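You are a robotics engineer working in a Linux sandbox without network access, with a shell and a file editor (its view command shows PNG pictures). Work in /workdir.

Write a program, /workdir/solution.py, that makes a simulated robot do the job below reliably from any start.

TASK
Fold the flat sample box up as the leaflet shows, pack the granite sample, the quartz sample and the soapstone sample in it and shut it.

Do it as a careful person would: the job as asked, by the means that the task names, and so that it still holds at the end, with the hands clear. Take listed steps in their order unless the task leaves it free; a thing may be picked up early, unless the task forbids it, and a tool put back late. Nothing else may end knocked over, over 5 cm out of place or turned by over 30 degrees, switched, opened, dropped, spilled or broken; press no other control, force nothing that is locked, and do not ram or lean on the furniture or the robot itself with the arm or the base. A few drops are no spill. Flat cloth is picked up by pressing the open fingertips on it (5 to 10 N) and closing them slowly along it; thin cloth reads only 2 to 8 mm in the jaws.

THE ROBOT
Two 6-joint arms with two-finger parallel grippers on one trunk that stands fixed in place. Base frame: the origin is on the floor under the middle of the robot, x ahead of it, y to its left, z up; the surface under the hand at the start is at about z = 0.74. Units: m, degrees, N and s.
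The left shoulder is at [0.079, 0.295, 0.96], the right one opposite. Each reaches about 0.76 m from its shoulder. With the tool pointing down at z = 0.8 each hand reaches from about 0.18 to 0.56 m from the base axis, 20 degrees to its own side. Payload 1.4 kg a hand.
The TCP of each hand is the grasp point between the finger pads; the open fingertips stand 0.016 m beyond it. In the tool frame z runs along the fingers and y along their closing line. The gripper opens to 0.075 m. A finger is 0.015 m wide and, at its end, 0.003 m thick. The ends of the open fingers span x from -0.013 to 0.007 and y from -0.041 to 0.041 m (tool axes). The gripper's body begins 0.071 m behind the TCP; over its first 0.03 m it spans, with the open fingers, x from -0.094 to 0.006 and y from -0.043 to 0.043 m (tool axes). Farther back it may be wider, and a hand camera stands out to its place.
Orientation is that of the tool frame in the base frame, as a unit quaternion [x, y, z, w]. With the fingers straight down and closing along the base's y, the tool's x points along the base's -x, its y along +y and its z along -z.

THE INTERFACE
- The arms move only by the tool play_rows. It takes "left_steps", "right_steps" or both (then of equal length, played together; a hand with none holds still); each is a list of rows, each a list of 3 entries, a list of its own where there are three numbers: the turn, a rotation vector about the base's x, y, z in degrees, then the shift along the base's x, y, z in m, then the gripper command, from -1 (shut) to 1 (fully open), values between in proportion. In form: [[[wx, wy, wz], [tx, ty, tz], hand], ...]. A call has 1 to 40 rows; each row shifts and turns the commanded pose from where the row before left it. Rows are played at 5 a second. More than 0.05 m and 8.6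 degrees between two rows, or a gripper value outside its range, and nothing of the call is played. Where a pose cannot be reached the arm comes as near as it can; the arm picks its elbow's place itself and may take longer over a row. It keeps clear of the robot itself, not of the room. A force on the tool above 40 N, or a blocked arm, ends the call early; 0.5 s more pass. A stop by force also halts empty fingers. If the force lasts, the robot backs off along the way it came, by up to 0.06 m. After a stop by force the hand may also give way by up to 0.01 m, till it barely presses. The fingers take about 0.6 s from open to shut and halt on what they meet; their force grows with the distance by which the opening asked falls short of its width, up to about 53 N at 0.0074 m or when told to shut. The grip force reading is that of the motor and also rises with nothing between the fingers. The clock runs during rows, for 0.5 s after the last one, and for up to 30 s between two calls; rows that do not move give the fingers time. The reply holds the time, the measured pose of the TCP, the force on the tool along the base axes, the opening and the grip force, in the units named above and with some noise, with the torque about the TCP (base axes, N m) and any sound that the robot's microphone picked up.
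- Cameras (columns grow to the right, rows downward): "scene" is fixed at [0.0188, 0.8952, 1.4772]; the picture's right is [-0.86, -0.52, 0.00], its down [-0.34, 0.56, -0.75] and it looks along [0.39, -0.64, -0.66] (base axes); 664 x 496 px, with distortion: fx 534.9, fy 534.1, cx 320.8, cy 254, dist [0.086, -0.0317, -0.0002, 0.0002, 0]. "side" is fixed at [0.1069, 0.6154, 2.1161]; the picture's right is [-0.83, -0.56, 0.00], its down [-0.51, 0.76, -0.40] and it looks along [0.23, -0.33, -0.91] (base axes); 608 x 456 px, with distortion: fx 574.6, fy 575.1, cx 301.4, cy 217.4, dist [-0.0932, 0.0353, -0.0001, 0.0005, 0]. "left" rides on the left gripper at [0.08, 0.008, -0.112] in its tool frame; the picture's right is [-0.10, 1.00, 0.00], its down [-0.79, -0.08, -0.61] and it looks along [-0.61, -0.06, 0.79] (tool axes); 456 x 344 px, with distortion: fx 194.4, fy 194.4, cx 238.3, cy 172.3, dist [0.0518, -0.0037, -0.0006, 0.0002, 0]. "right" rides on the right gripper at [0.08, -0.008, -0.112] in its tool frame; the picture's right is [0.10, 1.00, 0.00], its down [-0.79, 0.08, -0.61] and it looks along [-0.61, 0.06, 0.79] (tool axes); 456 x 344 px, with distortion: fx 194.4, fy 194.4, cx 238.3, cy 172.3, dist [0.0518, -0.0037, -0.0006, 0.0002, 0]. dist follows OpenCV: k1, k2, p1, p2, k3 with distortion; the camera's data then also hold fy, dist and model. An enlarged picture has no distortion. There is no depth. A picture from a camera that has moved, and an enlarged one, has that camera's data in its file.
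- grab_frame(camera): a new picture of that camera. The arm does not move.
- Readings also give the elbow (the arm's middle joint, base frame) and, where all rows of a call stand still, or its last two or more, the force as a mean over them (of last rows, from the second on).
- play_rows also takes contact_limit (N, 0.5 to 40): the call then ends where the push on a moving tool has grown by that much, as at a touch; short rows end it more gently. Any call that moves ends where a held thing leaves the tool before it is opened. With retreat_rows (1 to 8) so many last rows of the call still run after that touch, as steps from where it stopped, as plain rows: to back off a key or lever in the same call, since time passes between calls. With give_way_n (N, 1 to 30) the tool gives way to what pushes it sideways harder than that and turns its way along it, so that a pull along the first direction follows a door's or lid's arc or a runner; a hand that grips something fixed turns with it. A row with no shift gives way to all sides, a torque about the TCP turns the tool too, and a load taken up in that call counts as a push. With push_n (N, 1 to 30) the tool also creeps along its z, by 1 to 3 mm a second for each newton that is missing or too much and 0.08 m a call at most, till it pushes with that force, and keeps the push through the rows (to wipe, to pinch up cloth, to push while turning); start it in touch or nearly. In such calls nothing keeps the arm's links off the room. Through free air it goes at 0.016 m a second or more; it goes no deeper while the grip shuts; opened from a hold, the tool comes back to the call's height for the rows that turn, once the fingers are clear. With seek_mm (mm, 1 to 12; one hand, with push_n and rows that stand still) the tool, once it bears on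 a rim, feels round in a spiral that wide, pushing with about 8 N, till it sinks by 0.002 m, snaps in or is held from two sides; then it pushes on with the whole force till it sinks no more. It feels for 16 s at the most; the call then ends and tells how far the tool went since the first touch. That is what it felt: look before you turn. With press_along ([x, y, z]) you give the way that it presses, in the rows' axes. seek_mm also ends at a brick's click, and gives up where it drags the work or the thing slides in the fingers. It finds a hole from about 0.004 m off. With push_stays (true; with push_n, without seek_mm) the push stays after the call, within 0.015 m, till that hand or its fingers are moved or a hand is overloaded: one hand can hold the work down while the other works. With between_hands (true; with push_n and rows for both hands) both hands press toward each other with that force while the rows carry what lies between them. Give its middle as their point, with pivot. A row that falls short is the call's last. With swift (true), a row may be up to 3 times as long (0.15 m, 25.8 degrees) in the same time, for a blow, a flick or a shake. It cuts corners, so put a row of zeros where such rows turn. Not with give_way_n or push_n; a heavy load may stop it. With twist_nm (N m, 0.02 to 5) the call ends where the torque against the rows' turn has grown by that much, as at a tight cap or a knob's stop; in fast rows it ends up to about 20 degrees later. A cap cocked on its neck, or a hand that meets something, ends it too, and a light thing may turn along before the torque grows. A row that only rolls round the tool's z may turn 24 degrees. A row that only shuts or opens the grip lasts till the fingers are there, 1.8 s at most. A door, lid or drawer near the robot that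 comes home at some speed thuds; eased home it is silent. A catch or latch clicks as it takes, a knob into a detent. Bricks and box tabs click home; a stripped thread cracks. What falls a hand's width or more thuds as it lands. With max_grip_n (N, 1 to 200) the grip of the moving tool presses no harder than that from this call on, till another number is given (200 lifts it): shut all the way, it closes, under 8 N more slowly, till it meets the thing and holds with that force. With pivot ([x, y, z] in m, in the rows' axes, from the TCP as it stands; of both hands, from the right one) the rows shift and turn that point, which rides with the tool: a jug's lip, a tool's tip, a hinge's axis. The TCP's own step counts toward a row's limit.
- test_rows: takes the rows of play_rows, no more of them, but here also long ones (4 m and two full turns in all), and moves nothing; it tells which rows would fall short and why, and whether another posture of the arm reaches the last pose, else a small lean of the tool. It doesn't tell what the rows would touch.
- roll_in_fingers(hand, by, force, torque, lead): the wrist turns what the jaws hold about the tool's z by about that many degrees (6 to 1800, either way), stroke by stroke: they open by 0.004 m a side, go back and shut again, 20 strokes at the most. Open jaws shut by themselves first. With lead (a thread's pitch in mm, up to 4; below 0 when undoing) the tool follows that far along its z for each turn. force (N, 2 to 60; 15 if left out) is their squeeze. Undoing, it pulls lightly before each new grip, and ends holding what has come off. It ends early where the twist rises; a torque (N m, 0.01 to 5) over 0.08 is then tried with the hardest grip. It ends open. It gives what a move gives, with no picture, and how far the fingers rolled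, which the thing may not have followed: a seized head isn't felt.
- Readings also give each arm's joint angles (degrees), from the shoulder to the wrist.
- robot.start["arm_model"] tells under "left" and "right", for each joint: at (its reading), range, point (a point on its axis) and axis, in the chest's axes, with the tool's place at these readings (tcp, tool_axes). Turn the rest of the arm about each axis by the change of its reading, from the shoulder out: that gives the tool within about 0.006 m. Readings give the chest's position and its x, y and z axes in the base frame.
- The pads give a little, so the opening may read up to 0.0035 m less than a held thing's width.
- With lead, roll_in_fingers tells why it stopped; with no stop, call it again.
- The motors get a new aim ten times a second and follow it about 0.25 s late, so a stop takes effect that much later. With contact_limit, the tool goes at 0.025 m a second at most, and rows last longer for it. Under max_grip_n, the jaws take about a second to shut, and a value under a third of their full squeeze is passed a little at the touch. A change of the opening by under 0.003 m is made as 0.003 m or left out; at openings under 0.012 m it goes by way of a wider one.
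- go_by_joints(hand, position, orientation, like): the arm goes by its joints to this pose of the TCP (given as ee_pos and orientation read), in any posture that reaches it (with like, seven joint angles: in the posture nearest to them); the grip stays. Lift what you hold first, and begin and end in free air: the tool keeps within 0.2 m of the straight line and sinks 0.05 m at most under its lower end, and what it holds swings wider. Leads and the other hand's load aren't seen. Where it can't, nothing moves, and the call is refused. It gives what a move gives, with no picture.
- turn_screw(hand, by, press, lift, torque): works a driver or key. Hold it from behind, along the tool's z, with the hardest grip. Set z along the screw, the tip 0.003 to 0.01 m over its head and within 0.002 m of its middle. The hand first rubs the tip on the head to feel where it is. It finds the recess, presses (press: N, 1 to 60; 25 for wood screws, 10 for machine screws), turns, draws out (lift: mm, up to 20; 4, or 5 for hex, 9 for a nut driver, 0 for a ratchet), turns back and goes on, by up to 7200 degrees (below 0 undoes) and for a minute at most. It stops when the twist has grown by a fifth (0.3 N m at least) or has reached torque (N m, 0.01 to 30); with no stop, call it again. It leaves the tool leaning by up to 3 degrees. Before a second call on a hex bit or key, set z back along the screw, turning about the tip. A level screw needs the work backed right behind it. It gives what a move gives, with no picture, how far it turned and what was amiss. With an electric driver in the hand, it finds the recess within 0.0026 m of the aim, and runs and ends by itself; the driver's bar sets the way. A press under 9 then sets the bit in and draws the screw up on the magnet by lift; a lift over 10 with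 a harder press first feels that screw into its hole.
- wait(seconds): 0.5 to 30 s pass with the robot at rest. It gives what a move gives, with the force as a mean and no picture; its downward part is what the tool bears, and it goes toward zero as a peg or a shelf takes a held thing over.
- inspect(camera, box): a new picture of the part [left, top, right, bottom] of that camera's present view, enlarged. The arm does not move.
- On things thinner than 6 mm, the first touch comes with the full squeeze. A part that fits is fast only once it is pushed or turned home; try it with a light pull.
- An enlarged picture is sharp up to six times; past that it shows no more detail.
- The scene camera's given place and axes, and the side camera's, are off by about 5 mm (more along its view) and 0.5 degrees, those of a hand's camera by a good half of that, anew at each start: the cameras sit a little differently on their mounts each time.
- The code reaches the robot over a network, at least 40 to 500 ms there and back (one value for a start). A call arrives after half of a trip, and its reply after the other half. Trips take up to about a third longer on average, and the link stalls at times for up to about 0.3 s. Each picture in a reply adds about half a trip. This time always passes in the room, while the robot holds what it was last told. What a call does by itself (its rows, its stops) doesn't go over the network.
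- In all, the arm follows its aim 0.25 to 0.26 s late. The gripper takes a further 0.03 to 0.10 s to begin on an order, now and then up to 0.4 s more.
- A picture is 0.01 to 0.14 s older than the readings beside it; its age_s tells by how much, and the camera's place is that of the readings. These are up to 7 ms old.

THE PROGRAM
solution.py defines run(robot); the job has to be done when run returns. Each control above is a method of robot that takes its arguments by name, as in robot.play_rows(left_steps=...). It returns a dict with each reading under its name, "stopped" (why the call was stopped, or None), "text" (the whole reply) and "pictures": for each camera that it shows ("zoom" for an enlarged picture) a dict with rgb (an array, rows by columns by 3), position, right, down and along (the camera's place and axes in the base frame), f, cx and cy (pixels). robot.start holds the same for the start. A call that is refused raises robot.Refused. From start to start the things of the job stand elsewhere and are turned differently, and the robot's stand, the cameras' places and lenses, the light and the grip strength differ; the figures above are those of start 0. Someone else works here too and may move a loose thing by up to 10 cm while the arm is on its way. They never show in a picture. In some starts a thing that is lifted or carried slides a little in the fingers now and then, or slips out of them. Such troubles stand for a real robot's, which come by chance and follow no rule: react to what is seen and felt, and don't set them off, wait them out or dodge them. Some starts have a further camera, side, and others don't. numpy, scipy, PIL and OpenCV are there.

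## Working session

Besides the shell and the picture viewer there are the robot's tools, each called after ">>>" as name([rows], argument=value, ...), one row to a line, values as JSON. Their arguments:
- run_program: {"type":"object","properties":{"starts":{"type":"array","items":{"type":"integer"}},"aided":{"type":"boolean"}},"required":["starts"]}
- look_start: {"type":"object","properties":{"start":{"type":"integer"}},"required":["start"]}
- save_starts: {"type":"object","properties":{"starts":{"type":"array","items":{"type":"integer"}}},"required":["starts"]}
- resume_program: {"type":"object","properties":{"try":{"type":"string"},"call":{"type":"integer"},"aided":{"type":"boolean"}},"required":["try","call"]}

Start 0 reads:
clock: 0.0
left_ee_pos: [0.3336, 0.2143, 0.9524]
left_orientation: [0.002, 1.0, 0.002, 0.005]
left_contact_force: [-0.5, 0.3, -0.5]
left_moment: [-0.01, 0.0, -0.01]
left_opening: 0.0749
left_gripper_force: 0.0
left_joint angles: [15.3, 12.1, 0.0, 97.3, 70.0, 90.4, 15.2]
left_elbow: [0.1331, 0.2799, 1.2178]
right_ee_pos: [0.3202, -0.0963, 0.9531]
right_orientation: [-0.003, 1.0, -0.002, 0.004]
right_contact_force: [-0.8, -0.6, -0.6]
right_moment: [-0.02, 0.01, -0.03]
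right_opening: 0.0749
right_gripper_force: 0.1
right_joint angles: [34.0, 20.6, 0.0, 86.1, 72.9, 90.4, 33.7]
right_elbow: [0.154, -0.2369, 1.2069]
chest position: [-0.0001, -0.0, 0.9601]
chest axes: [[1.0, -0.0004, 0.0], [0.0004, 1.0, 0.0], [0.0, 0.0, 1.0]]
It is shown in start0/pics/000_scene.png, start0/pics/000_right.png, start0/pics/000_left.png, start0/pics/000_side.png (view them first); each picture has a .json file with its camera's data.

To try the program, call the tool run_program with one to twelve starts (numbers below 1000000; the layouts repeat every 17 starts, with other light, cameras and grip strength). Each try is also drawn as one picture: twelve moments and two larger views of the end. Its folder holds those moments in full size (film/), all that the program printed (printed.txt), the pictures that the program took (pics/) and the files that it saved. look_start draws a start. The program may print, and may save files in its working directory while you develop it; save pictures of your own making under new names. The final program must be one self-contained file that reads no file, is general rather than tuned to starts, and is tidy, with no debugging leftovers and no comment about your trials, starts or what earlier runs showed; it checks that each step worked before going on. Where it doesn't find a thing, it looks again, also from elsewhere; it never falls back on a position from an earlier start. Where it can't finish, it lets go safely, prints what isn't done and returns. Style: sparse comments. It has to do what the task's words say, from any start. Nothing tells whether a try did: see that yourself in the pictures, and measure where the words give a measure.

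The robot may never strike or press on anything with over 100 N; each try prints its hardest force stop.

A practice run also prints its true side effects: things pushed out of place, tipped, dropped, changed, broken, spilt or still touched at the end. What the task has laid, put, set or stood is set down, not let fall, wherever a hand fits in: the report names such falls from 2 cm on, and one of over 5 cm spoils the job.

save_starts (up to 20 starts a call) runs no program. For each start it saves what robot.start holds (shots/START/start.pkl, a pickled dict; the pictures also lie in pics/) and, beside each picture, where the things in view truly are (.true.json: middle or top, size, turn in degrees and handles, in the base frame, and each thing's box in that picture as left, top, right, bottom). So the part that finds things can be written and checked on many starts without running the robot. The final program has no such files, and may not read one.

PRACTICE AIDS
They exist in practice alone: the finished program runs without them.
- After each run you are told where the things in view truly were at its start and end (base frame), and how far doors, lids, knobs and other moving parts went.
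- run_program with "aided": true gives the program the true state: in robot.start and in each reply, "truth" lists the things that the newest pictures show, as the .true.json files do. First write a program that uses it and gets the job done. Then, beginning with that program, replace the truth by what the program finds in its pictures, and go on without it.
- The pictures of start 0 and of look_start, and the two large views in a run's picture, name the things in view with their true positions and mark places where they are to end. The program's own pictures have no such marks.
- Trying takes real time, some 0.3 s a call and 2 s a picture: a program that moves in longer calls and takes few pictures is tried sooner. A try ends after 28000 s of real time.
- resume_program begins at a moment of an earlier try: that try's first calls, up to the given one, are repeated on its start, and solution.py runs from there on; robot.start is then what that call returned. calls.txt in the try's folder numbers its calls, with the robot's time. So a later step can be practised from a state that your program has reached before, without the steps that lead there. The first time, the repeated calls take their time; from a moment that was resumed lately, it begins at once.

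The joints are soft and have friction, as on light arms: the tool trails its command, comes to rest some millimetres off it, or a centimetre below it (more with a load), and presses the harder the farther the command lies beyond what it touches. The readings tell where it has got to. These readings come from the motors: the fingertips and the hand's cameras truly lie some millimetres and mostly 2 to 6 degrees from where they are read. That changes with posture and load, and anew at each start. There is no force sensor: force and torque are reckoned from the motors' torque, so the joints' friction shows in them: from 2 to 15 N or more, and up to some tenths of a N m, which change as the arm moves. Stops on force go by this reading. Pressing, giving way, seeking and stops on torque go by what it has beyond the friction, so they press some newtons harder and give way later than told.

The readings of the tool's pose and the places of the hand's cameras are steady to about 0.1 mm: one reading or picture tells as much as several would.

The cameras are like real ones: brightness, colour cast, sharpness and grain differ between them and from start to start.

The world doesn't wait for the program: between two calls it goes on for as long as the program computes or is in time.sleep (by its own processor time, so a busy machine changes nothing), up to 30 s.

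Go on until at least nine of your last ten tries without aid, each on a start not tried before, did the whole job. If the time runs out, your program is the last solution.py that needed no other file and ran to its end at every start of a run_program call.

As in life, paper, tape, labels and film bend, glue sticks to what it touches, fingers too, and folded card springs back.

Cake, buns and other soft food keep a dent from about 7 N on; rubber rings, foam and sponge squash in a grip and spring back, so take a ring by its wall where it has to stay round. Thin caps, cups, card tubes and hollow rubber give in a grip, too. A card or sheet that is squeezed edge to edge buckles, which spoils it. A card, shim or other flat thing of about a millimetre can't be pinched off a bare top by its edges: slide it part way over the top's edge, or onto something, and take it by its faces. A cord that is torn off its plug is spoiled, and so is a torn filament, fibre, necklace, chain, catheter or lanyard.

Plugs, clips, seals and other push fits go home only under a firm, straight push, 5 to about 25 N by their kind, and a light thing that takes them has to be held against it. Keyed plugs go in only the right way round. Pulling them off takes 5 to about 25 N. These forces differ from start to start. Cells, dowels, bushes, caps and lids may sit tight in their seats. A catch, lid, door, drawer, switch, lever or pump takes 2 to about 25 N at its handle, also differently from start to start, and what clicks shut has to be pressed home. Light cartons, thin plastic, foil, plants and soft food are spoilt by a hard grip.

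```bash
cd /workdir; ls -laR . | head -50; cat start0/pics/*.json; nproc; free -g; python3 -V
```

```text
.:
total 16
drwxr-xr-x  4 agent agent 4096 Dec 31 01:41 .
drwxr-xr-x 22 root  root  4096 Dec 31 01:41 ..
drwxr-xr-x  2 agent agent 4096 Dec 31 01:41 pics
drwxr-xr-x  3 agent agent 4096 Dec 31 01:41 start0

./pics:
total 8
drwxr-xr-x 2 agent agent 4096 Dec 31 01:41 .
drwxr-xr-x 4 agent agent 4096 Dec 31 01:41 ..

./start0:
total 12
drwxr-xr-x 3 agent agent 4096 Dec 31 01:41 .
drwxr-xr-x 4 agent agent 4096 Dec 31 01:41 ..
drwxr-xr-x 2 agent agent 4096 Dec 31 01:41 pics

./start0/pics:
total 1456
drwxr-xr-x 2 agent agent   4096 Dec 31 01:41 .
drwxr-xr-x 3 agent agent   4096 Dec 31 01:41 ..
-rw-r--r-- 1 agent agent    277 Jan  1  1970 000_left.json
-rw-r--r-- 1 agent agent 249974 Jan  1  1970 000_left.png
-rw-r--r-- 1 agent agent    278 Jan  1  1970 000_right.json
-rw-r--r-- 1 agent agent 256263 Jan  1  1970 000_right.png
-rw-r--r-- 1 agent agent    276 Jan  1  1970 000_scene.json
-rw-r--r-- 1 agent agent 540512 Jan  1  1970 000_scene.png
-rw-r--r-- 1 agent agent    277 Jan  1  1970 000_side.json
-rw-r--r-- 1 agent agent 412143 Jan  1  1970 000_side.png
{"position": [0.2518, 0.222, 1.0634], "right": [0.1016, 0.9948, 0.0034], "down": [0.7806, -0.0818, 0.6196], "along": [0.6167, -0.0603, -0.7849], "f": 194.4, "cx": 238.3, "cy": 172.3, "fy": 194.4, "dist": [0.0518, -0.0037, -0.0006, 0.0002, 0], "model": "radial", "age_s": 0.032}{"position": [0.2393, -0.1038, 1.0651], "right": [-0.1021, 0.9948, -0.0056], "down": [0.7817, 0.0837, 0.618], "along": [0.6152, 0.0586, -0.7862], "f": 194.4, "cx": 238.3, "cy": 172.3, "fy": 194.4, "dist": [0.0518, -0.0037, -0.0006, 0.0002, 0], "model": "radial", "age_s": 0.043}{"position": [0.0188, 0.8952, 1.4772], "right": [-0.8551, -0.5185, 0.0],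 "down": [-0.3411, 0.5625, -0.7532], "along": [0.3906, -0.644, -0.6578], "f": 534.9, "cx": 320.8, "cy": 254.0, "fy": 534.1, "dist": [0.086, -0.0317, -0.0002, 0.0002, 0], "model": "radial", "age_s": 0.101}{"position": [0.1069, 0.6154, 2.1161], "right": [-0.8272, -0.5619, 0.0], "down": [-0.5139, 0.7567, -0.4041], "along": [0.227, -0.3343, -0.9147], "f": 574.6, "cx": 301.4, "cy": 217.4, "fy": 575.1, "dist": [-0.0932, 0.0353, -0.0001, 0.0005, 0], "model": "radial", "age_s": 0.121}2
               total        used        free      shared  buff/cache   available
Mem:               3           0           3           0           0           3
Swap:              0           0           0
Python 3.13.15
```

View /workdir/start0/pics/000_scene.png

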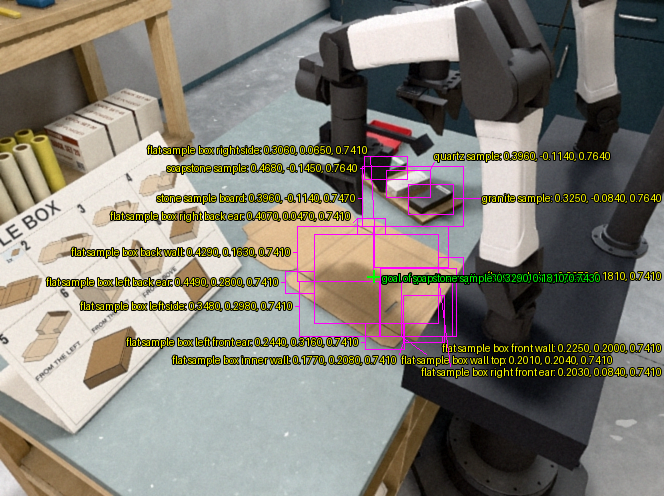

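View /workdir/start0/pics/000_right.png

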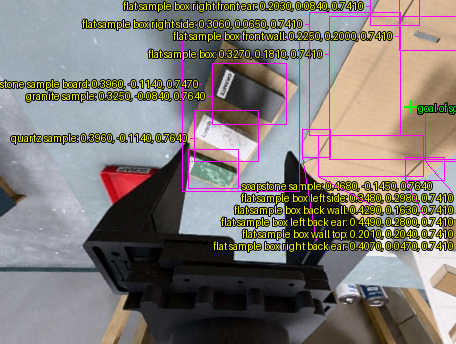

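View /workdir/start0/pics/000_left.png

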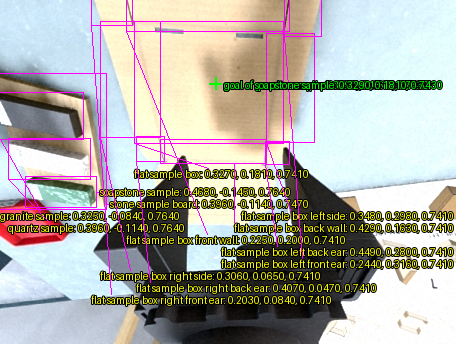

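View /workdir/start0/pics/000_side.png

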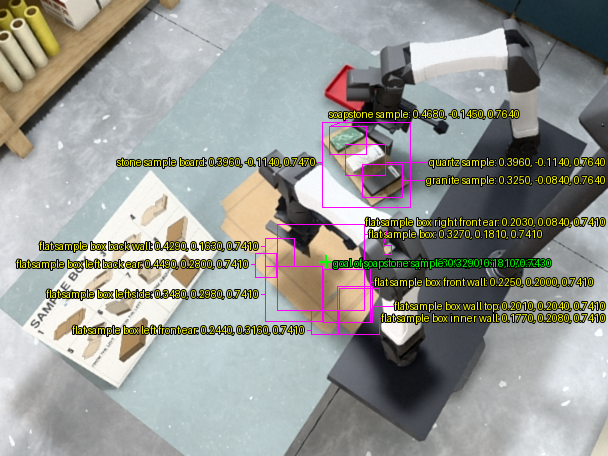

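>>> save_starts(starts=[0,1,2,3,4,5,6,7,8,9,10,11,12,13,14,15,16])

```text
shots/0: start.pkl, pics/000_scene.true.json, pics/000_right.true.json, pics/000_left.true.json, pics/000_side.true.json
shots/1: start.pkl, pics/000_scene.true.json, pics/000_right.true.json, pics/000_left.true.json, pics/000_side.true.json
shots/2: start.pkl, pics/000_scene.true.json, pics/000_right.true.json, pics/000_left.true.json, pics/000_side.true.json
shots/3: start.pkl, pics/000_scene.true.json, pics/000_right.true.json, pics/000_left.true.json, pics/000_side.true.json
shots/4: start.pkl, pics/000_scene.true.json, pics/000_right.true.json, pics/000_left.true.json, pics/000_side.true.json
shots/5: start.pkl, pics/000_scene.true.json, pics/000_right.true.json, pics/000_left.true.json, pics/000_side.true.json
shots/6: start.pkl, pics/000_scene.true.json, pics/000_right.true.json, pics/000_left.true.json, pics/000_side.true.json
shots/7: start.pkl, pics/000_scene.true.json, pics/000_right.true.json, pics/000_left.true.json, pics/000_side.true.json
shots/8: start.pkl, pics/000_scene.true.json, pics/000_right.true.json, pics/000_left.true.json, pics/000_side.true.json
shots/9: start.pkl, pics/000_scene.true.json, pics/000_right.true.json, pics/000_left.true.json, pics/000_side.true.json
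shots/10: start.pkl, pics/000_scene.true.json, pics/000_right.true.json, pics/000_left.true.json, pics/000_side.true.json
shots/11: start.pkl, pics/000_scene.true.json, pics/000_right.true.json, pics/000_left.true.json, pics/000_side.true.json
shots/12: start.pkl, pics/000_scene.true.json, pics/000_right.true.json, pics/000_left.true.json, pics/000_side.true.json
shots/13: start.pkl, pics/000_scene.true.json, pics/000_right.true.json, pics/000_left.true.json, pics/000_side.true.json
shots/14: start.pkl, pics/000_scene.true.json, pics/000_right.true.json, pics/000_left.true.json, pics/000_side.true.json
shots/15: start.pkl, pics/000_scene.true.json, pics/000_right.true.json, pics/000_left.true.json, pics/000_side.true.json
shots/16: start.pkl, pics/000_scene.true.json, pics/000_right.true.json, pics/000_left.true.json, pics/000_side.true.json
```

```bash
cd /workdir; ls -R shots/0; cat shots/0/pics/000_scene.true.json; echo; python3 -c "
import pickle
d=pickle.load(open('shots/0/start.pkl','rb'))
for k,v in d.items():
    if k=='pictures':
        for c,p in v.items(): print(c,{a:(b if a!='rgb' else b.shape) for a,b in p.items()})
    else: print(k,v)
"; pip list 2>/dev/null
```

```text
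shots/0:
pics
start.pkl

shots/0/pics:
000_left.json
000_left.png
000_left.true.json
000_right.json
000_right.png
000_right.true.json
000_scene.json
000_scene.png
000_scene.true.json
000_side.json
000_side.png
000_side.true.json
{"time_s": 0.0, "things": [{"name": "flat sample box", "centre": [0.327, 0.181, 0.741], "size": [0.193, 0.163, 0.003], "yaw": -100.0, "tilt": 0, "foot_top_z": [0.74, 0.743], "box": [314, 234, 438, 323]}, {"name": "granite sample", "centre": [0.325, -0.084, 0.764], "size": [0.042, 0.1, 0.02], "yaw": -21.0, "tilt": 0, "foot_top_z": [0.754, 0.774], "box": [408, 184, 453, 214]}, {"name": "flat sample box inside", "top": [0.329, 0.181, 0.743], "size": [0.166, 0.126], "yaw": -100.0}, {"name": "quartz sample", "centre": [0.396, -0.114, 0.764], "size": [0.042, 0.1, 0.02], "yaw": -26.0, "tilt": 0, "foot_top_z": [0.754, 0.774], "box": [386, 170, 430, 197]}, {"name": "soapstone sample", "centre": [0.468, -0.145, 0.764], "size": [0.042, 0.1, 0.02], "yaw": -22.0, "tilt": 0, "foot_top_z": [0.754, 0.774], "box": [364, 156, 407, 179]}, {"name": "stone sample board", "centre": [0.396, -0.114, 0.747], "size": [0.24, 0.125, 0.014], "yaw": -23.0, "tilt": 0, "foot_top_z": [0.74, 0.754], "box": [362, 166, 463, 226]}, {"name": "flat sample box left side", "centre": [0.348, 0.298, 0.741], "moves": "turns", "axis": [0.98, -0.18, 0.0], "pivot": [0.344, 0.276, 0.741], "now": 0.0, "shut_open": [90.0, 0.0], "box": [299, 281, 379, 336]}, {"name": "flat sample box back wall", "centre": [0.429, 0.163, 0.741], "moves": "turns", "axis": [-0.18, -0.98, 0.0], "pivot": [0.407, 0.167, 0.741], "now": -0.0, "shut_open": [90.0, 0.0], "box": [297, 226, 373, 281]}, {"name": "flat sample box front wall", "centre": [0.225, 0.2, 0.741], "moves": "turns", "axis": [0.18, 0.98, 0.0], "pivot": [0.247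, 0.196, 0.741], "now": -0.0, "shut_open": [90.0, 0.0], "box": [380, 268, 456, 336]}, {"name": "flat sample box left back ear", "centre": [0.449, 0.28, 0.741], "handles": [[0.465, 0.268, 0.741]], "moves": "turns", "axis": [-0.18, -0.98, 0.0], "pivot": [0.425, 0.285, 0.741], "now": 0.0, "shut_open": [90.0, 0.0], "box": [285, 271, 314, 293]}, {"name": "flat sample box left front ear", "centre": [0.244, 0.316, 0.741], "handles": [[0.222, 0.311, 0.741]], "moves": "turns", "axis": [0.18, 0.98, 0.0], "pivot": [0.271, 0.312, 0.741], "now": -0.0, "shut_open": [90.0, 0.0], "box": [365, 323, 404, 349]}, {"name": "flat sample box wall top", "centre": [0.201, 0.204, 0.741], "moves": "turns", "axis": [0.18, 0.98, 0.0], "pivot": [0.204, 0.203, 0.741], "now": -0.0, "shut_open": [90.0, 0.0], "box": [401, 282, 452, 336]}, {"name": "flat sample box right side", "centre": [0.306, 0.065, 0.741], "moves": "turns", "axis": [-0.98, 0.18, 0.0], "pivot": [0.31, 0.086, 0.741], "now": 0.0, "shut_open": [90.0, 0.0], "box": [374, 226, 448, 267]}, {"name": "flat sample box inner wall", "centre": [0.177, 0.208, 0.741], "handles": [[0.164, 0.211, 0.741]], "moves": "turns", "axis": [0.18, 0.98, 0.0], "pivot": [0.198, 0.205, 0.741], "now": -0.0, "shut_open": [90.0, 0.0], "box": [403, 295, 444, 342]}, {"name": "flat sample box right back ear", "centre": [0.407, 0.047, 0.741], "handles": [[0.426, 0.048, 0.741]], "moves": "turns", "axis": [-0.18, -0.98, 0.0], "pivot": [0.383, 0.051, 0.741], "now": 0.0, "shut_open": [90.0, 0.0], "box": [357, 218, 385, 234]}, {"name": "flat sample box right front ear", "centre": [0.203, 0.084, 0.741], "handles": [[0.183, 0.092, 0.741]], "moves": "turns", "axis": [0.18, 0.98, 0.0], "pivot": [0.229, 0.078, 0.741], "now": -0.0, "shut_open": [90.0, 0.0], "box": [438, 257, 463, 276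]}]}
stopped None
text clock: 0.0
left_ee_pos: [0.3336, 0.2143, 0.9524]
left_orientation: [0.002, 1.0, 0.002, 0.005]
left_contact_force: [-0.5, 0.3, -0.5]
left_moment: [-0.01, 0.0, -0.01]
left_opening: 0.0749
left_gripper_force: 0.0
left_joint angles: [15.3, 12.1, 0.0, 97.3, 70.0, 90.4, 15.2]
left_elbow: [0.1331, 0.2799, 1.2178]
right_ee_pos: [0.3202, -0.0963, 0.9531]
right_orientation: [-0.003, 1.0, -0.002, 0.004]
right_contact_force: [-0.8, -0.6, -0.6]
right_moment: [-0.02, 0.01, -0.03]
right_opening: 0.0749
right_gripper_force: 0.1
right_joint angles: [34.0, 20.6, 0.0, 86.1, 72.9, 90.4, 33.7]
right_elbow: [0.154, -0.2369, 1.2069]
chest position: [-0.0001, -0.0, 0.9601]
chest axes: [[1.0, -0.0004, 0.0], [0.0004, 1.0, 0.0], [0.0, 0.0, 1.0]]
clock 0.0
left_ee_pos [0.3336, 0.2143, 0.9524]
left_orientation [0.002, 1.0, 0.002, 0.005]
left_contact_force [-0.5, 0.3, -0.5]
left_moment [-0.01, 0.0, -0.01]
left_opening 0.0749
left_gripper_force 0.0
left_joint angles [15.3, 12.1, 0.0, 97.3, 70.0, 90.4, 15.2]
left_elbow [0.1331, 0.2799, 1.2178]
right_ee_pos [0.3202, -0.0963, 0.9531]
right_orientation [-0.003, 1.0, -0.002, 0.004]
right_contact_force [-0.8, -0.6, -0.6]
right_moment [-0.02, 0.01, -0.03]
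right_opening 0.0749
right_gripper_force 0.1
right_joint angles [34.0, 20.6, 0.0, 86.1, 72.9, 90.4, 33.7]
right_elbow [0.154, -0.2369, 1.2069]
chest position [-0.0001, -0.0, 0.9601]
chest axes [[1.0, -0.0004, 0.0], [0.0004, 1.0, 0.0], [0.0, 0.0, 1.0]]
scene {'position': array([0.0188, 0.8952, 1.4772]), 'right': array([-0.8551, -0.5185,  0.    ]), 'down': array([-0.3411,  0.5625, -0.7532]), 'along': array([ 0.3906, -0.644 , -0.6578]), 'f': 534.9, 'cx': 320.8, 'cy': 254.0, 'fy': 534.1, 'dist': array([ 0.086 , -0.0317, -0.0002,  0.0002,  0.    ]), 'model': 'radial', 'age_s': 0.101, 'rgb': (496, 664, 3)}
right {'position': array([ 0.2393, -0.1038,  1.0651]), 'right': array([-0.1021,  0.9948, -0.0056]), 'down': array([0.7817, 0.0837, 0.618 ]), 'along': array([ 0.6152,  0.0586, -0.7862]), 'f': 194.4, 'cx': 238.3, 'cy': 172.3, 'fy': 194.4, 'dist': array([ 0.0518, -0.0037, -0.0006,  0.0002,  0.    ]), 'model': 'radial', 'age_s': 0.043, 'rgb': (344, 456, 3)}
left {'position': array([0.2518, 0.222 , 1.0634]), 'right': array([0.1016, 0.9948, 0.0034]), 'down': array([ 0.7806, -0.0818,  0.6196]), 'along': array([ 0.6167, -0.0603, -0.7849]), 'f': 194.4, 'cx': 238.3, 'cy': 172.3, 'fy': 194.4, 'dist': array([ 0.0518, -0.0037, -0.0006,  0.0002,  0.    ]), 'model': 'radial', 'age_s': 0.032, 'rgb': (344, 456, 3)}
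side {'position': array([0.1069, 0.6154, 2.1161]), 'right': array([-0.8272, -0.5619,  0.    ]), 'down': array([-0.5139,  0.7567, -0.4041]), 'along': array([ 0.227 , -0.3343, -0.9147]), 'f': 574.6, 'cx': 301.4, 'cy': 217.4, 'fy': 575.1, 'dist': array([-0.0932,  0.0353, -0.0001,  0.0005,  0.    ]), 'model': 'radial', 'age_s': 0.121, 'rgb': (456, 608, 3)}
arm_model {'left': {'at': [15.32, 12.14, 0.0, 97.28, 70.04, 90.4, 15.18], 'range': [[-148.0, 173.0], [-88.0, 118.0], [0.0, 0.0], [2.0, 175.0], [-88.0, 88.0], [2.0, 178.0], [-118.0, 118.0]], 'point': [[0.06, 0.3, -0.0409], [0.0793, 0.2947, 0.0], [0.0793, 0.2947, 0.0], [0.1328, 0.28, 0.2581], [0.3749, 0.2137, 0.2332], [0.4137, 0.2031, 0.1596], [0.376, 0.2137, 0.1239]], 'axis': [[0.0, 0.0, -1.0], [0.2642, 0.9645, 0.0], [0.0, 0.0, 0.0], [0.2642, 0.9645, 0.0], [0.2642, 0.9645, 0.0], [0.9644, -0.2642, 0.0095], [-0.011, -0.0042, 0.9999]], 'slides': [False, False, False, False, False, False, False], 'tcp': [0.3334, 0.2144, -0.0075], 'tool_axes': [[-0.9999, 0.0025, -0.011], [0.0024, 1.0, 0.0042], [0.011, 0.0042, -0.9999]]}, 'right': {'at': [34.05, 20.63, 0.0, 86.09, 72.94, 90.43, 33.7], 'range': [[-148.0, 173.0], [-88.0, 118.0], [0.0, 0.0], [2.0, 175.0], [-88.0, 88.0], [2.0, 178.0], [-118.0, 118.0]], 'point': [[0.06, -0.3, -0.0409], [0.0766, -0.2888, 0.0], [0.0766, -0.2888, 0.0], [0.1536, -0.2367, 0.2471], [0.3624, -0.0956, 0.234], [0.3955, -0.0733, 0.1603], [0.3631, -0.0955, 0.1247]], 'axis': [[0.0, 0.0, 1.0], [-0.5599, 0.8286, 0.0], [0.0, 0.0, 0.0], [-0.5599, 0.8286, 0.0], [-0.5599, 0.8286, 0.0], [-0.8285, -0.5599, -0.006], [0.0091, -0.0028, -1.0]], 'slides': [False, False, False, False, False, False, False], 'tcp': [0.3203, -0.0962, -0.0067], 'tool_axes': [[-0.9999, -0.0061, -0.0091], [-0.0061, 1.0, -0.0029], [0.0091, -0.0028, -1.0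]]}}
```

View /workdir/shots/0/pics/000_scene.png

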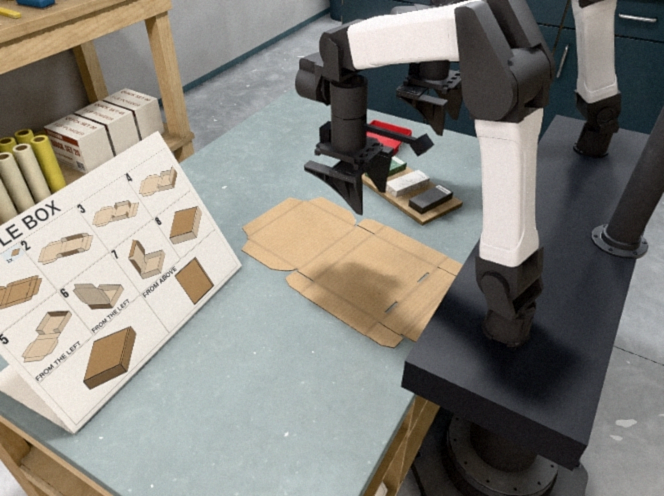

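```bash
cd /workdir; python3 -c "
from PIL import Image
import numpy as np
for cam,(w,h) in (('scene',(664,496)),('side',(608,456)),('left',(456,344)),('right',(456,344))):
  for part,(a,b) in enumerate(((0,9),(9,17))):
    M=Image.new('RGB',(w*3,h*3))
    for i in range(a,b):
        im=Image.open(f'shots/{i}/pics/000_{cam}.png'); 
        M.paste(im,(((i-a)%3)*w,((i-a)//3)*h))
    M.save(f'/tmp/m_{cam}{part}.png')
"
python3 -c "
import json,glob,pickle
for i in range(17):
    T={}
    for f in glob.glob(f'/workdir/shots/{i}/pics/*.true.json'):
        for t in json.load(open(f))['things']: T[t['name']]=t
    d=pickle.load(open(f'/workdir/shots/{i}/start.pkl','rb'))
    print(i,d['left_ee_pos'],d['right_ee_pos'],d['chest position'],[ (c,p['rgb'].shape,p['position']) for c,p in d['pictures'].items() if c in('scene','side')])
    for n,t in T.items():
        if 'size' in t: print('   ',n,t.get('centre',t.get('top')),t['size'],t['yaw'],t.get('foot_top_z'))
    print('   ',[n.replace('flat sample box ','') for n,t in T.items() if 'size' not in t])
"
```

```text
0 [0.3336, 0.2143, 0.9524] [0.3202, -0.0963, 0.9531] [-0.0001, -0.0, 0.9601] [('scene', (496, 664, 3), array([0.0188, 0.8952, 1.4772])), ('side', (456, 608, 3), array([0.1069, 0.6154, 2.1161]))]
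    flat sample box [0.327, 0.181, 0.741] [0.193, 0.163, 0.003] -100.0 [0.74, 0.743]
    granite sample [0.325, -0.084, 0.764] [0.042, 0.1, 0.02] -21.0 [0.754, 0.774]
    flat sample box inside [0.329, 0.181, 0.743] [0.166, 0.126] -100.0 None
    quartz sample [0.396, -0.114, 0.764] [0.042, 0.1, 0.02] -26.0 [0.754, 0.774]
    soapstone sample [0.468, -0.145, 0.764] [0.042, 0.1, 0.02] -22.0 [0.754, 0.774]
    stone sample board [0.396, -0.114, 0.747] [0.24, 0.125, 0.014] -23.0 [0.74, 0.754]
    ['left side', 'back wall', 'front wall', 'left back ear', 'left front ear', 'wall top', 'right side', 'inner wall', 'right back ear', 'right front ear']
1 [0.2585, 0.0845, 1.0147] [0.3191, -0.5302, 0.9527] [-0.0001, 0.0, 0.96] [('scene', (496, 664, 3), array([-0.0431,  0.7696,  1.5176])), ('side', (456, 608, 3), array([0.5486, 0.1771, 1.9561]))]
    flat sample box [0.413, 0.115, 0.741] [0.193, 0.163, 0.003] -102.0 [0.74, 0.743]
    granite sample [0.371, -0.132, 0.764] [0.042, 0.1, 0.02] -4.0 [0.754, 0.774]
    flat sample box inside [0.415, 0.114, 0.743] [0.166, 0.126] -102.0 None
    quartz sample [0.449, -0.14, 0.764] [0.042, 0.1, 0.02] -9.0 [0.754, 0.774]
    soapstone sample [0.527, -0.147, 0.764] [0.042, 0.1, 0.02] -5.0 [0.754, 0.774]
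    stone sample board [0.449, -0.14, 0.747] [0.24, 0.125, 0.014] -6.0 [0.74, 0.754]
    scrap tray [0.6, -0.345, 0.753] [0.12, 0.12, 0.026] -90.0 [0.74, 0.766]
    ['right front ear', 'inner wall', 'wall top', 'front wall', 'right side', 'left front ear', 'left side', 'right back ear', 'back wall']
2 [0.3629, 0.2604, 0.9523] [0.3142, -0.1095, 0.9534] [-0.0001, -0.0001, 0.9601] [('scene', (496, 664, 3), array([0.0816, 1.2566, 1.6933])), ('side', (456, 608, 3), array([0.5262, 0.0217, 1.8423]))]
    flat sample box [0.386, 0.197, 0.741] [0.193, 0.163, 0.003] -98.0 [0.74, 0.743]
    granite sample [0.401, -0.163, 0.764] [0.042, 0.1, 0.02] 94.0 [0.754, 0.774]
    flat sample box inside [0.388, 0.197, 0.743] [0.166, 0.126] -98.0 None
    quartz sample [0.399, -0.085, 0.764] [0.042, 0.1, 0.02] 89.0 [0.754, 0.774]
    soapstone sample [0.397, -0.007, 0.764] [0.042, 0.1, 0.02] 93.0 [0.754, 0.774]
    stone sample board [0.399, -0.085, 0.747] [0.24, 0.125, 0.014] 92.0 [0.74, 0.754]
    ['left side', 'front wall', 'left front ear', 'wall top', 'inner wall', 'back wall', 'left back ear', 'right side', 'right front ear', 'right back ear']
3 [0.3062, 0.1301, 1.0053] [0.36, -0.1604, 0.9532] [0.0, -0.0001, 0.9599] [('scene', (496, 664, 3), array([0.1261, 1.0103, 1.4306])), ('side', (456, 608, 3), array([0.2766, 0.2293, 1.8819]))]
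    flat sample box [0.399, 0.19, 0.741] [0.193, 0.163, 0.003] -104.0 [0.74, 0.743]
    granite sample [0.432, -0.013, 0.764] [0.042, 0.1, 0.02] -92.0 [0.754, 0.774]
    flat sample box inside [0.4, 0.19, 0.743] [0.166, 0.126] -104.0 None
    quartz sample [0.427, -0.091, 0.764] [0.042, 0.1, 0.02] -97.0 [0.754, 0.774]
    soapstone sample [0.422, -0.169, 0.764] [0.042, 0.1, 0.02] -93.0 [0.754, 0.774]
    stone sample board [0.427, -0.091, 0.747] [0.24, 0.125, 0.014] -94.0 [0.74, 0.754]
    ['right front ear', 'front wall', 'right side', 'wall top', 'inner wall', 'right back ear', 'back wall', 'left front ear', 'left side', 'right lid wing']
4 [0.3387, 0.2041, 0.9583] [0.2918, -0.4216, 0.9523] [-0.0001, 0.0, 0.9601] [('scene', (496, 664, 3), array([1.0555, 0.5169, 1.7664])), ('side', (456, 608, 3), array([0.1056, 0.3409, 1.9399]))]
    flat sample box [0.419, 0.265, 0.741] [0.193, 0.163, 0.003] -108.0 [0.74, 0.743]
    granite sample [0.484, -0.012, 0.764] [0.042, 0.1, 0.02] -104.0 [0.754, 0.774]
    flat sample box inside [0.42, 0.264, 0.743] [0.166, 0.126] -108.0 None
    quartz sample [0.462, -0.086, 0.764] [0.042, 0.1, 0.02] -109.0 [0.754, 0.774]
    soapstone sample [0.441, -0.161, 0.764] [0.042, 0.1, 0.02] -105.0 [0.754, 0.774]
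    ['right front ear', 'right side', 'front wall', 'wall top', 'inner wall', 'right back ear', 'back wall', 'left front ear', 'left side', 'right lid wing', 'left back ear']
5 [0.2975, 0.1504, 1.0049] [0.32, -0.0964, 0.953] [-0.0, -0.0001, 0.96] [('scene', (496, 664, 3), array([-0.1387,  0.9536,  1.4266])), ('side', (456, 608, 3), array([0.5813, 0.3618, 1.919 ]))]
    flat sample box [0.427, 0.203, 0.741] [0.193, 0.163, 0.003] -82.0 [0.74, 0.743]
    granite sample [0.448, -0.008, 0.764] [0.042, 0.1, 0.02] -106.0 [0.754, 0.774]
    flat sample box inside [0.429, 0.203, 0.743] [0.166, 0.126] -82.0 None
    quartz sample [0.424, -0.082, 0.764] [0.042, 0.1, 0.02] -111.0 [0.754, 0.774]
    soapstone sample [0.4, -0.157, 0.764] [0.042, 0.1, 0.02] -107.0 [0.754, 0.774]
    stone sample board [0.424, -0.082, 0.747] [0.24, 0.125, 0.014] -108.0 [0.74, 0.754]
    ['wall top', 'inner wall', 'front wall', 'right front ear', 'right side', 'left front ear', 'left side', 'back wall', 'right back ear', 'left back ear']
6 [0.3236, 0.0789, 0.9541] [0.3457, -0.1826, 0.9533] [0.0001, -0.0, 0.9601] [('scene', (496, 664, 3), array([0.4288, 1.0675, 1.5373])), ('side', (456, 608, 3), array([0.6267, 0.5185, 1.8993]))]
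    flat sample box [0.481, 0.151, 0.741] [0.193, 0.163, 0.003] -65.0 [0.74, 0.743]
    granite sample [0.425, -0.078, 0.764] [0.042, 0.1, 0.02] -89.0 [0.754, 0.774]
    flat sample box inside [0.482, 0.151, 0.743] [0.166, 0.126] -65.0 None
    quartz sample [0.424, -0.156, 0.764] [0.042, 0.1, 0.02] -94.0 [0.754, 0.774]
    soapstone sample [0.423, -0.234, 0.764] [0.042, 0.1, 0.02] -90.0 [0.754, 0.774]
    stone sample board [0.424, -0.156, 0.747] [0.24, 0.125, 0.014] -91.0 [0.74, 0.754]
    ['inner wall', 'wall top', 'front wall', 'left front ear', 'right front ear', 'left side', 'right side', 'back wall', 'left back ear', 'right back ear']
7 [0.345, 0.1919, 0.9534] [0.311, -0.1162, 0.9532] [-0.0001, -0.0002, 0.96] [('scene', (496, 664, 3), array([0.1538, 1.3691, 1.7265])), ('side', (456, 608, 3), array([0.0501, 0.6032, 2.2203]))]
    flat sample box [0.379, 0.18, 0.741] [0.193, 0.163, 0.003] -76.0 [0.74, 0.743]
    granite sample [0.416, -0.199, 0.764] [0.042, 0.1, 0.02] 114.0 [0.754, 0.774]
    flat sample box inside [0.38, 0.18, 0.743] [0.166, 0.126] -76.0 None
    quartz sample [0.388, -0.126, 0.764] [0.042, 0.1, 0.02] 109.0 [0.754, 0.774]
    soapstone sample [0.359, -0.054, 0.764] [0.042, 0.1, 0.02] 113.0 [0.754, 0.774]
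    stone sample board [0.388, -0.126, 0.747] [0.24, 0.125, 0.014] 112.0 [0.74, 0.754]
    ['front wall', 'left side', 'wall top', 'left front ear', 'inner wall', 'back wall', 'right side', 'right front ear', 'left back ear', 'right back ear']
8 [0.3759, 0.2178, 0.9532] [0.3251, -0.075, 0.9544] [-0.0002, 0.0, 0.9597] [('scene', (496, 664, 3), array([0.0072, 0.6395, 1.567 ])), ('side', (456, 608, 3), array([0.6873, 0.3549, 1.7927]))]
    flat sample box [0.424, 0.183, 0.741] [0.193, 0.163, 0.003] -85.0 [0.74, 0.743]
    granite sample [0.473, -0.099, 0.764] [0.042, 0.1, 0.02] 10.0 [0.754, 0.774]
    flat sample box inside [0.426, 0.183, 0.743] [0.166, 0.126] -85.0 None
    quartz sample [0.55, -0.088, 0.764] [0.042, 0.1, 0.02] 5.0 [0.754, 0.774]
    soapstone sample [0.627, -0.077, 0.764] [0.042, 0.1, 0.02] 9.0 [0.754, 0.774]
    stone sample board [0.55, -0.088, 0.747] [0.24, 0.125, 0.014] 8.0 [0.74, 0.754]
    ['front wall', 'left side', 'wall top', 'left front ear', 'inner wall', 'right front ear', 'back wall', 'left back ear', 'right side', 'right back ear']
9 [0.2895, 0.1656, 0.9989] [0.3067, -0.1294, 0.9773] [-0.0001, 0.0001, 0.9601] [('scene', (496, 664, 3), array([0.0626, 1.3847, 1.632 ])), ('side', (456, 608, 3), array([0.6216, 0.4876, 1.8924]))]
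    flat sample box [0.433, 0.241, 0.741] [0.193, 0.163, 0.003] 25.0 [0.74, 0.743]
    granite sample [0.39, -0.161, 0.764] [0.042, 0.1, 0.02] 47.0 [0.754, 0.774]
    flat sample box inside [0.433, 0.242, 0.743] [0.166, 0.126] 25.0 None
    quartz sample [0.445, -0.106, 0.764] [0.042, 0.1, 0.02] 42.0 [0.754, 0.774]
    soapstone sample [0.501, -0.051, 0.764] [0.042, 0.1, 0.02] 46.0 [0.754, 0.774]
    stone sample board [0.445, -0.106, 0.747] [0.24, 0.125, 0.014] 45.0 [0.74, 0.754]
    ['left side', 'left front ear', 'left back ear', 'front wall', 'back wall', 'wall top', 'left lid wing', 'inner wall', 'lid', 'right side']
10 [0.3051, 0.134, 0.9538] [0.2758, -0.4435, 1.0111] [0.0001, 0.0, 0.96] [('scene', (496, 664, 3), array([ 0.0665, -0.5436,  1.7067])), ('side', (456, 608, 3), array([0.1378, 0.4248, 1.9198]))]
    flat sample box [0.441, 0.18, 0.741] [0.193, 0.163, 0.003] -87.0 [0.74, 0.743]
    granite sample [0.319, -0.104, 0.764] [0.042, 0.1, 0.02] -1.0 [0.754, 0.774]
    flat sample box inside [0.443, 0.181, 0.743] [0.166, 0.126] -87.0 None
    quartz sample [0.397, -0.108, 0.764] [0.042, 0.1, 0.02] -6.0 [0.754, 0.774]
    soapstone sample [0.475, -0.112, 0.764] [0.042, 0.1, 0.02] -2.0 [0.754, 0.774]
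    stone sample board [0.397, -0.108, 0.747] [0.24, 0.125, 0.014] -3.0 [0.74, 0.754]
    ['wall top', 'inner wall', 'front wall', 'right front ear', 'left front ear', 'right side', 'left side', 'back wall', 'right back ear', 'left back ear']
11 [0.3103, 0.1213, 0.954] [0.2847, -0.1731, 1.0243] [-0.0, 0.0001, 0.96] [('scene', (496, 664, 3), array([0.1851, 1.0047, 1.4446])), ('side', (456, 608, 3), array([0.4399, 0.23  , 1.9071]))]
    flat sample box [0.335, 0.148, 0.741] [0.193, 0.163, 0.003] -2.0 [0.74, 0.743]
    granite sample [0.385, -0.128, 0.764] [0.042, 0.1, 0.02] -137.0 [0.754, 0.774]
    flat sample box inside [0.335, 0.15, 0.743] [0.166, 0.126] -2.0 None
    quartz sample [0.325, -0.178, 0.764] [0.042, 0.1, 0.02] -142.0 [0.754, 0.774]
    soapstone sample [0.266, -0.229, 0.764] [0.042, 0.1, 0.02] -138.0 [0.754, 0.774]
    stone sample board [0.325, -0.178, 0.747] [0.24, 0.125, 0.014] -139.0 [0.74, 0.754]
    ['front wall', 'left side', 'wall top', 'left front ear', 'inner wall', 'back wall', 'right side', 'left back ear', 'right front ear', 'right back ear']
12 [0.3091, 0.1244, 1.0014] [0.3225, -0.0906, 0.9536] [-0.0, 0.0, 0.9601] [('scene', (496, 664, 3), array([0.1532, 0.9806, 1.4522])), ('side', (456, 608, 3), array([0.6686, 0.3985, 1.7981]))]
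    flat sample box [0.352, 0.138, 0.741] [0.193, 0.163, 0.003] -81.0 [0.74, 0.743]
    granite sample [0.375, -0.08, 0.764] [0.042, 0.1, 0.02] -4.0 [0.754, 0.774]
    flat sample box inside [0.354, 0.138, 0.743] [0.166, 0.126] -81.0 None
    quartz sample [0.453, -0.089, 0.764] [0.042, 0.1, 0.02] -9.0 [0.754, 0.774]
    soapstone sample [0.53, -0.097, 0.764] [0.042, 0.1, 0.02] -5.0 [0.754, 0.774]
    stone sample board [0.453, -0.089, 0.747] [0.24, 0.125, 0.014] -6.0 [0.74, 0.754]
    ['right front ear', 'right side', 'front wall', 'wall top', 'inner wall', 'left side', 'right back ear', 'left front ear', 'back wall', 'left back ear']
13 [0.3058, 0.1323, 0.9533] [0.2613, -0.0753, 0.9814] [-0.0002, 0.0001, 0.9599] [('scene', (496, 664, 3), array([0.0161, 0.8812, 1.5398])), ('side', (456, 608, 3), array([0.7524, 0.3775, 1.8143]))]
    flat sample box [0.375, 0.187, 0.741] [0.193, 0.163, 0.003] -98.0 [0.74, 0.743]
    granite sample [0.355, -0.05, 0.764] [0.042, 0.1, 0.02] -87.0 [0.754, 0.774]
    flat sample box inside [0.376, 0.187, 0.743] [0.166, 0.126] -98.0 None
    quartz sample [0.356, -0.128, 0.764] [0.042, 0.1, 0.02] -92.0 [0.754, 0.774]
    soapstone sample [0.358, -0.206, 0.764] [0.042, 0.1, 0.02] -88.0 [0.754, 0.774]
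    stone sample board [0.356, -0.128, 0.747] [0.24, 0.125, 0.014] -89.0 [0.74, 0.754]
    ['right front ear', 'front wall', 'right side', 'wall top', 'inner wall', 'right back ear', 'back wall', 'left front ear', 'left side', 'left back ear']
14 [0.3255, 0.076, 0.9547] [0.358, -0.1663, 0.9542] [-0.0001, 0.0, 0.9602] [('scene', (496, 664, 3), array([0.7668, 0.7155, 1.5938])), ('side', (456, 608, 3), array([ 0.229 , -0.3387,  2.197 ]))]
    flat sample box [0.324, 0.172, 0.741] [0.193, 0.163, 0.003] 37.0 [0.74, 0.743]
    granite sample [0.321, -0.306, 0.764] [0.042, 0.1, 0.02] 71.0 [0.754, 0.774]
    flat sample box inside [0.323, 0.173, 0.743] [0.166, 0.126] 37.0 None
    quartz sample [0.349, -0.233, 0.764] [0.042, 0.1, 0.02] 66.0 [0.754, 0.774]
    soapstone sample [0.377, -0.16, 0.764] [0.042, 0.1, 0.02] 70.0 [0.754, 0.774]
    stone sample board [0.349, -0.233, 0.747] [0.24, 0.125, 0.014] 69.0 [0.74, 0.754]
    ['front wall', 'left front ear', 'wall top', 'inner wall', 'left side', 'right front ear', 'back wall', 'right side', 'left back ear', 'right back ear']
15 [0.319, 0.2323, 0.9524] [0.2849, -0.4259, 0.9861] [-0.0, -0.0001, 0.96] [('scene', (496, 664, 3), array([-0.1485,  0.8908,  1.4381])), ('side', (456, 608, 3), array([0.4224, 0.425 , 1.9569]))]
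    flat sample box [0.413, 0.222, 0.741] [0.193, 0.163, 0.003] -80.0 [0.74, 0.743]
    granite sample [0.405, -0.034, 0.764] [0.042, 0.1, 0.02] 12.0 [0.754, 0.774]
    flat sample box inside [0.414, 0.222, 0.743] [0.166, 0.126] -80.0 None
    quartz sample [0.482, -0.02, 0.764] [0.042, 0.1, 0.02] 7.0 [0.754, 0.774]
    soapstone sample [0.558, -0.006, 0.764] [0.042, 0.1, 0.02] 11.0 [0.754, 0.774]
    ['front wall', 'wall top', 'inner wall', 'left front ear', 'left side', 'right front ear', 'right side', 'back wall', 'left back ear', 'right back ear', 'lid']
16 [0.3478, 0.1867, 0.9532] [0.2603, -0.0859, 1.0014] [0.0002, 0.0001, 0.96] [('scene', (496, 664, 3), array([0.0924, 0.9553, 1.5056])), ('side', (456, 608, 3), array([0.4731, 0.3337, 1.8995]))]
    flat sample box [0.44, 0.229, 0.741] [0.193, 0.163, 0.003] -119.0 [0.74, 0.743]
    granite sample [0.399, -0.015, 0.764] [0.042, 0.1, 0.02] -107.0 [0.754, 0.774]
    flat sample box inside [0.442, 0.228, 0.743] [0.166, 0.126] -119.0 None
    quartz sample [0.374, -0.088, 0.764] [0.042, 0.1, 0.02] -112.0 [0.754, 0.774]
    soapstone sample [0.349, -0.162, 0.764] [0.042, 0.1, 0.02] -108.0 [0.754, 0.774]
    stone sample board [0.374, -0.088, 0.747] [0.24, 0.125, 0.014] -109.0 [0.74, 0.754]
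    ['right front ear', 'right side', 'front wall', 'wall top', 'inner wall', 'right back ear', 'back wall', 'left front ear', 'left side', 'left back ear']
```

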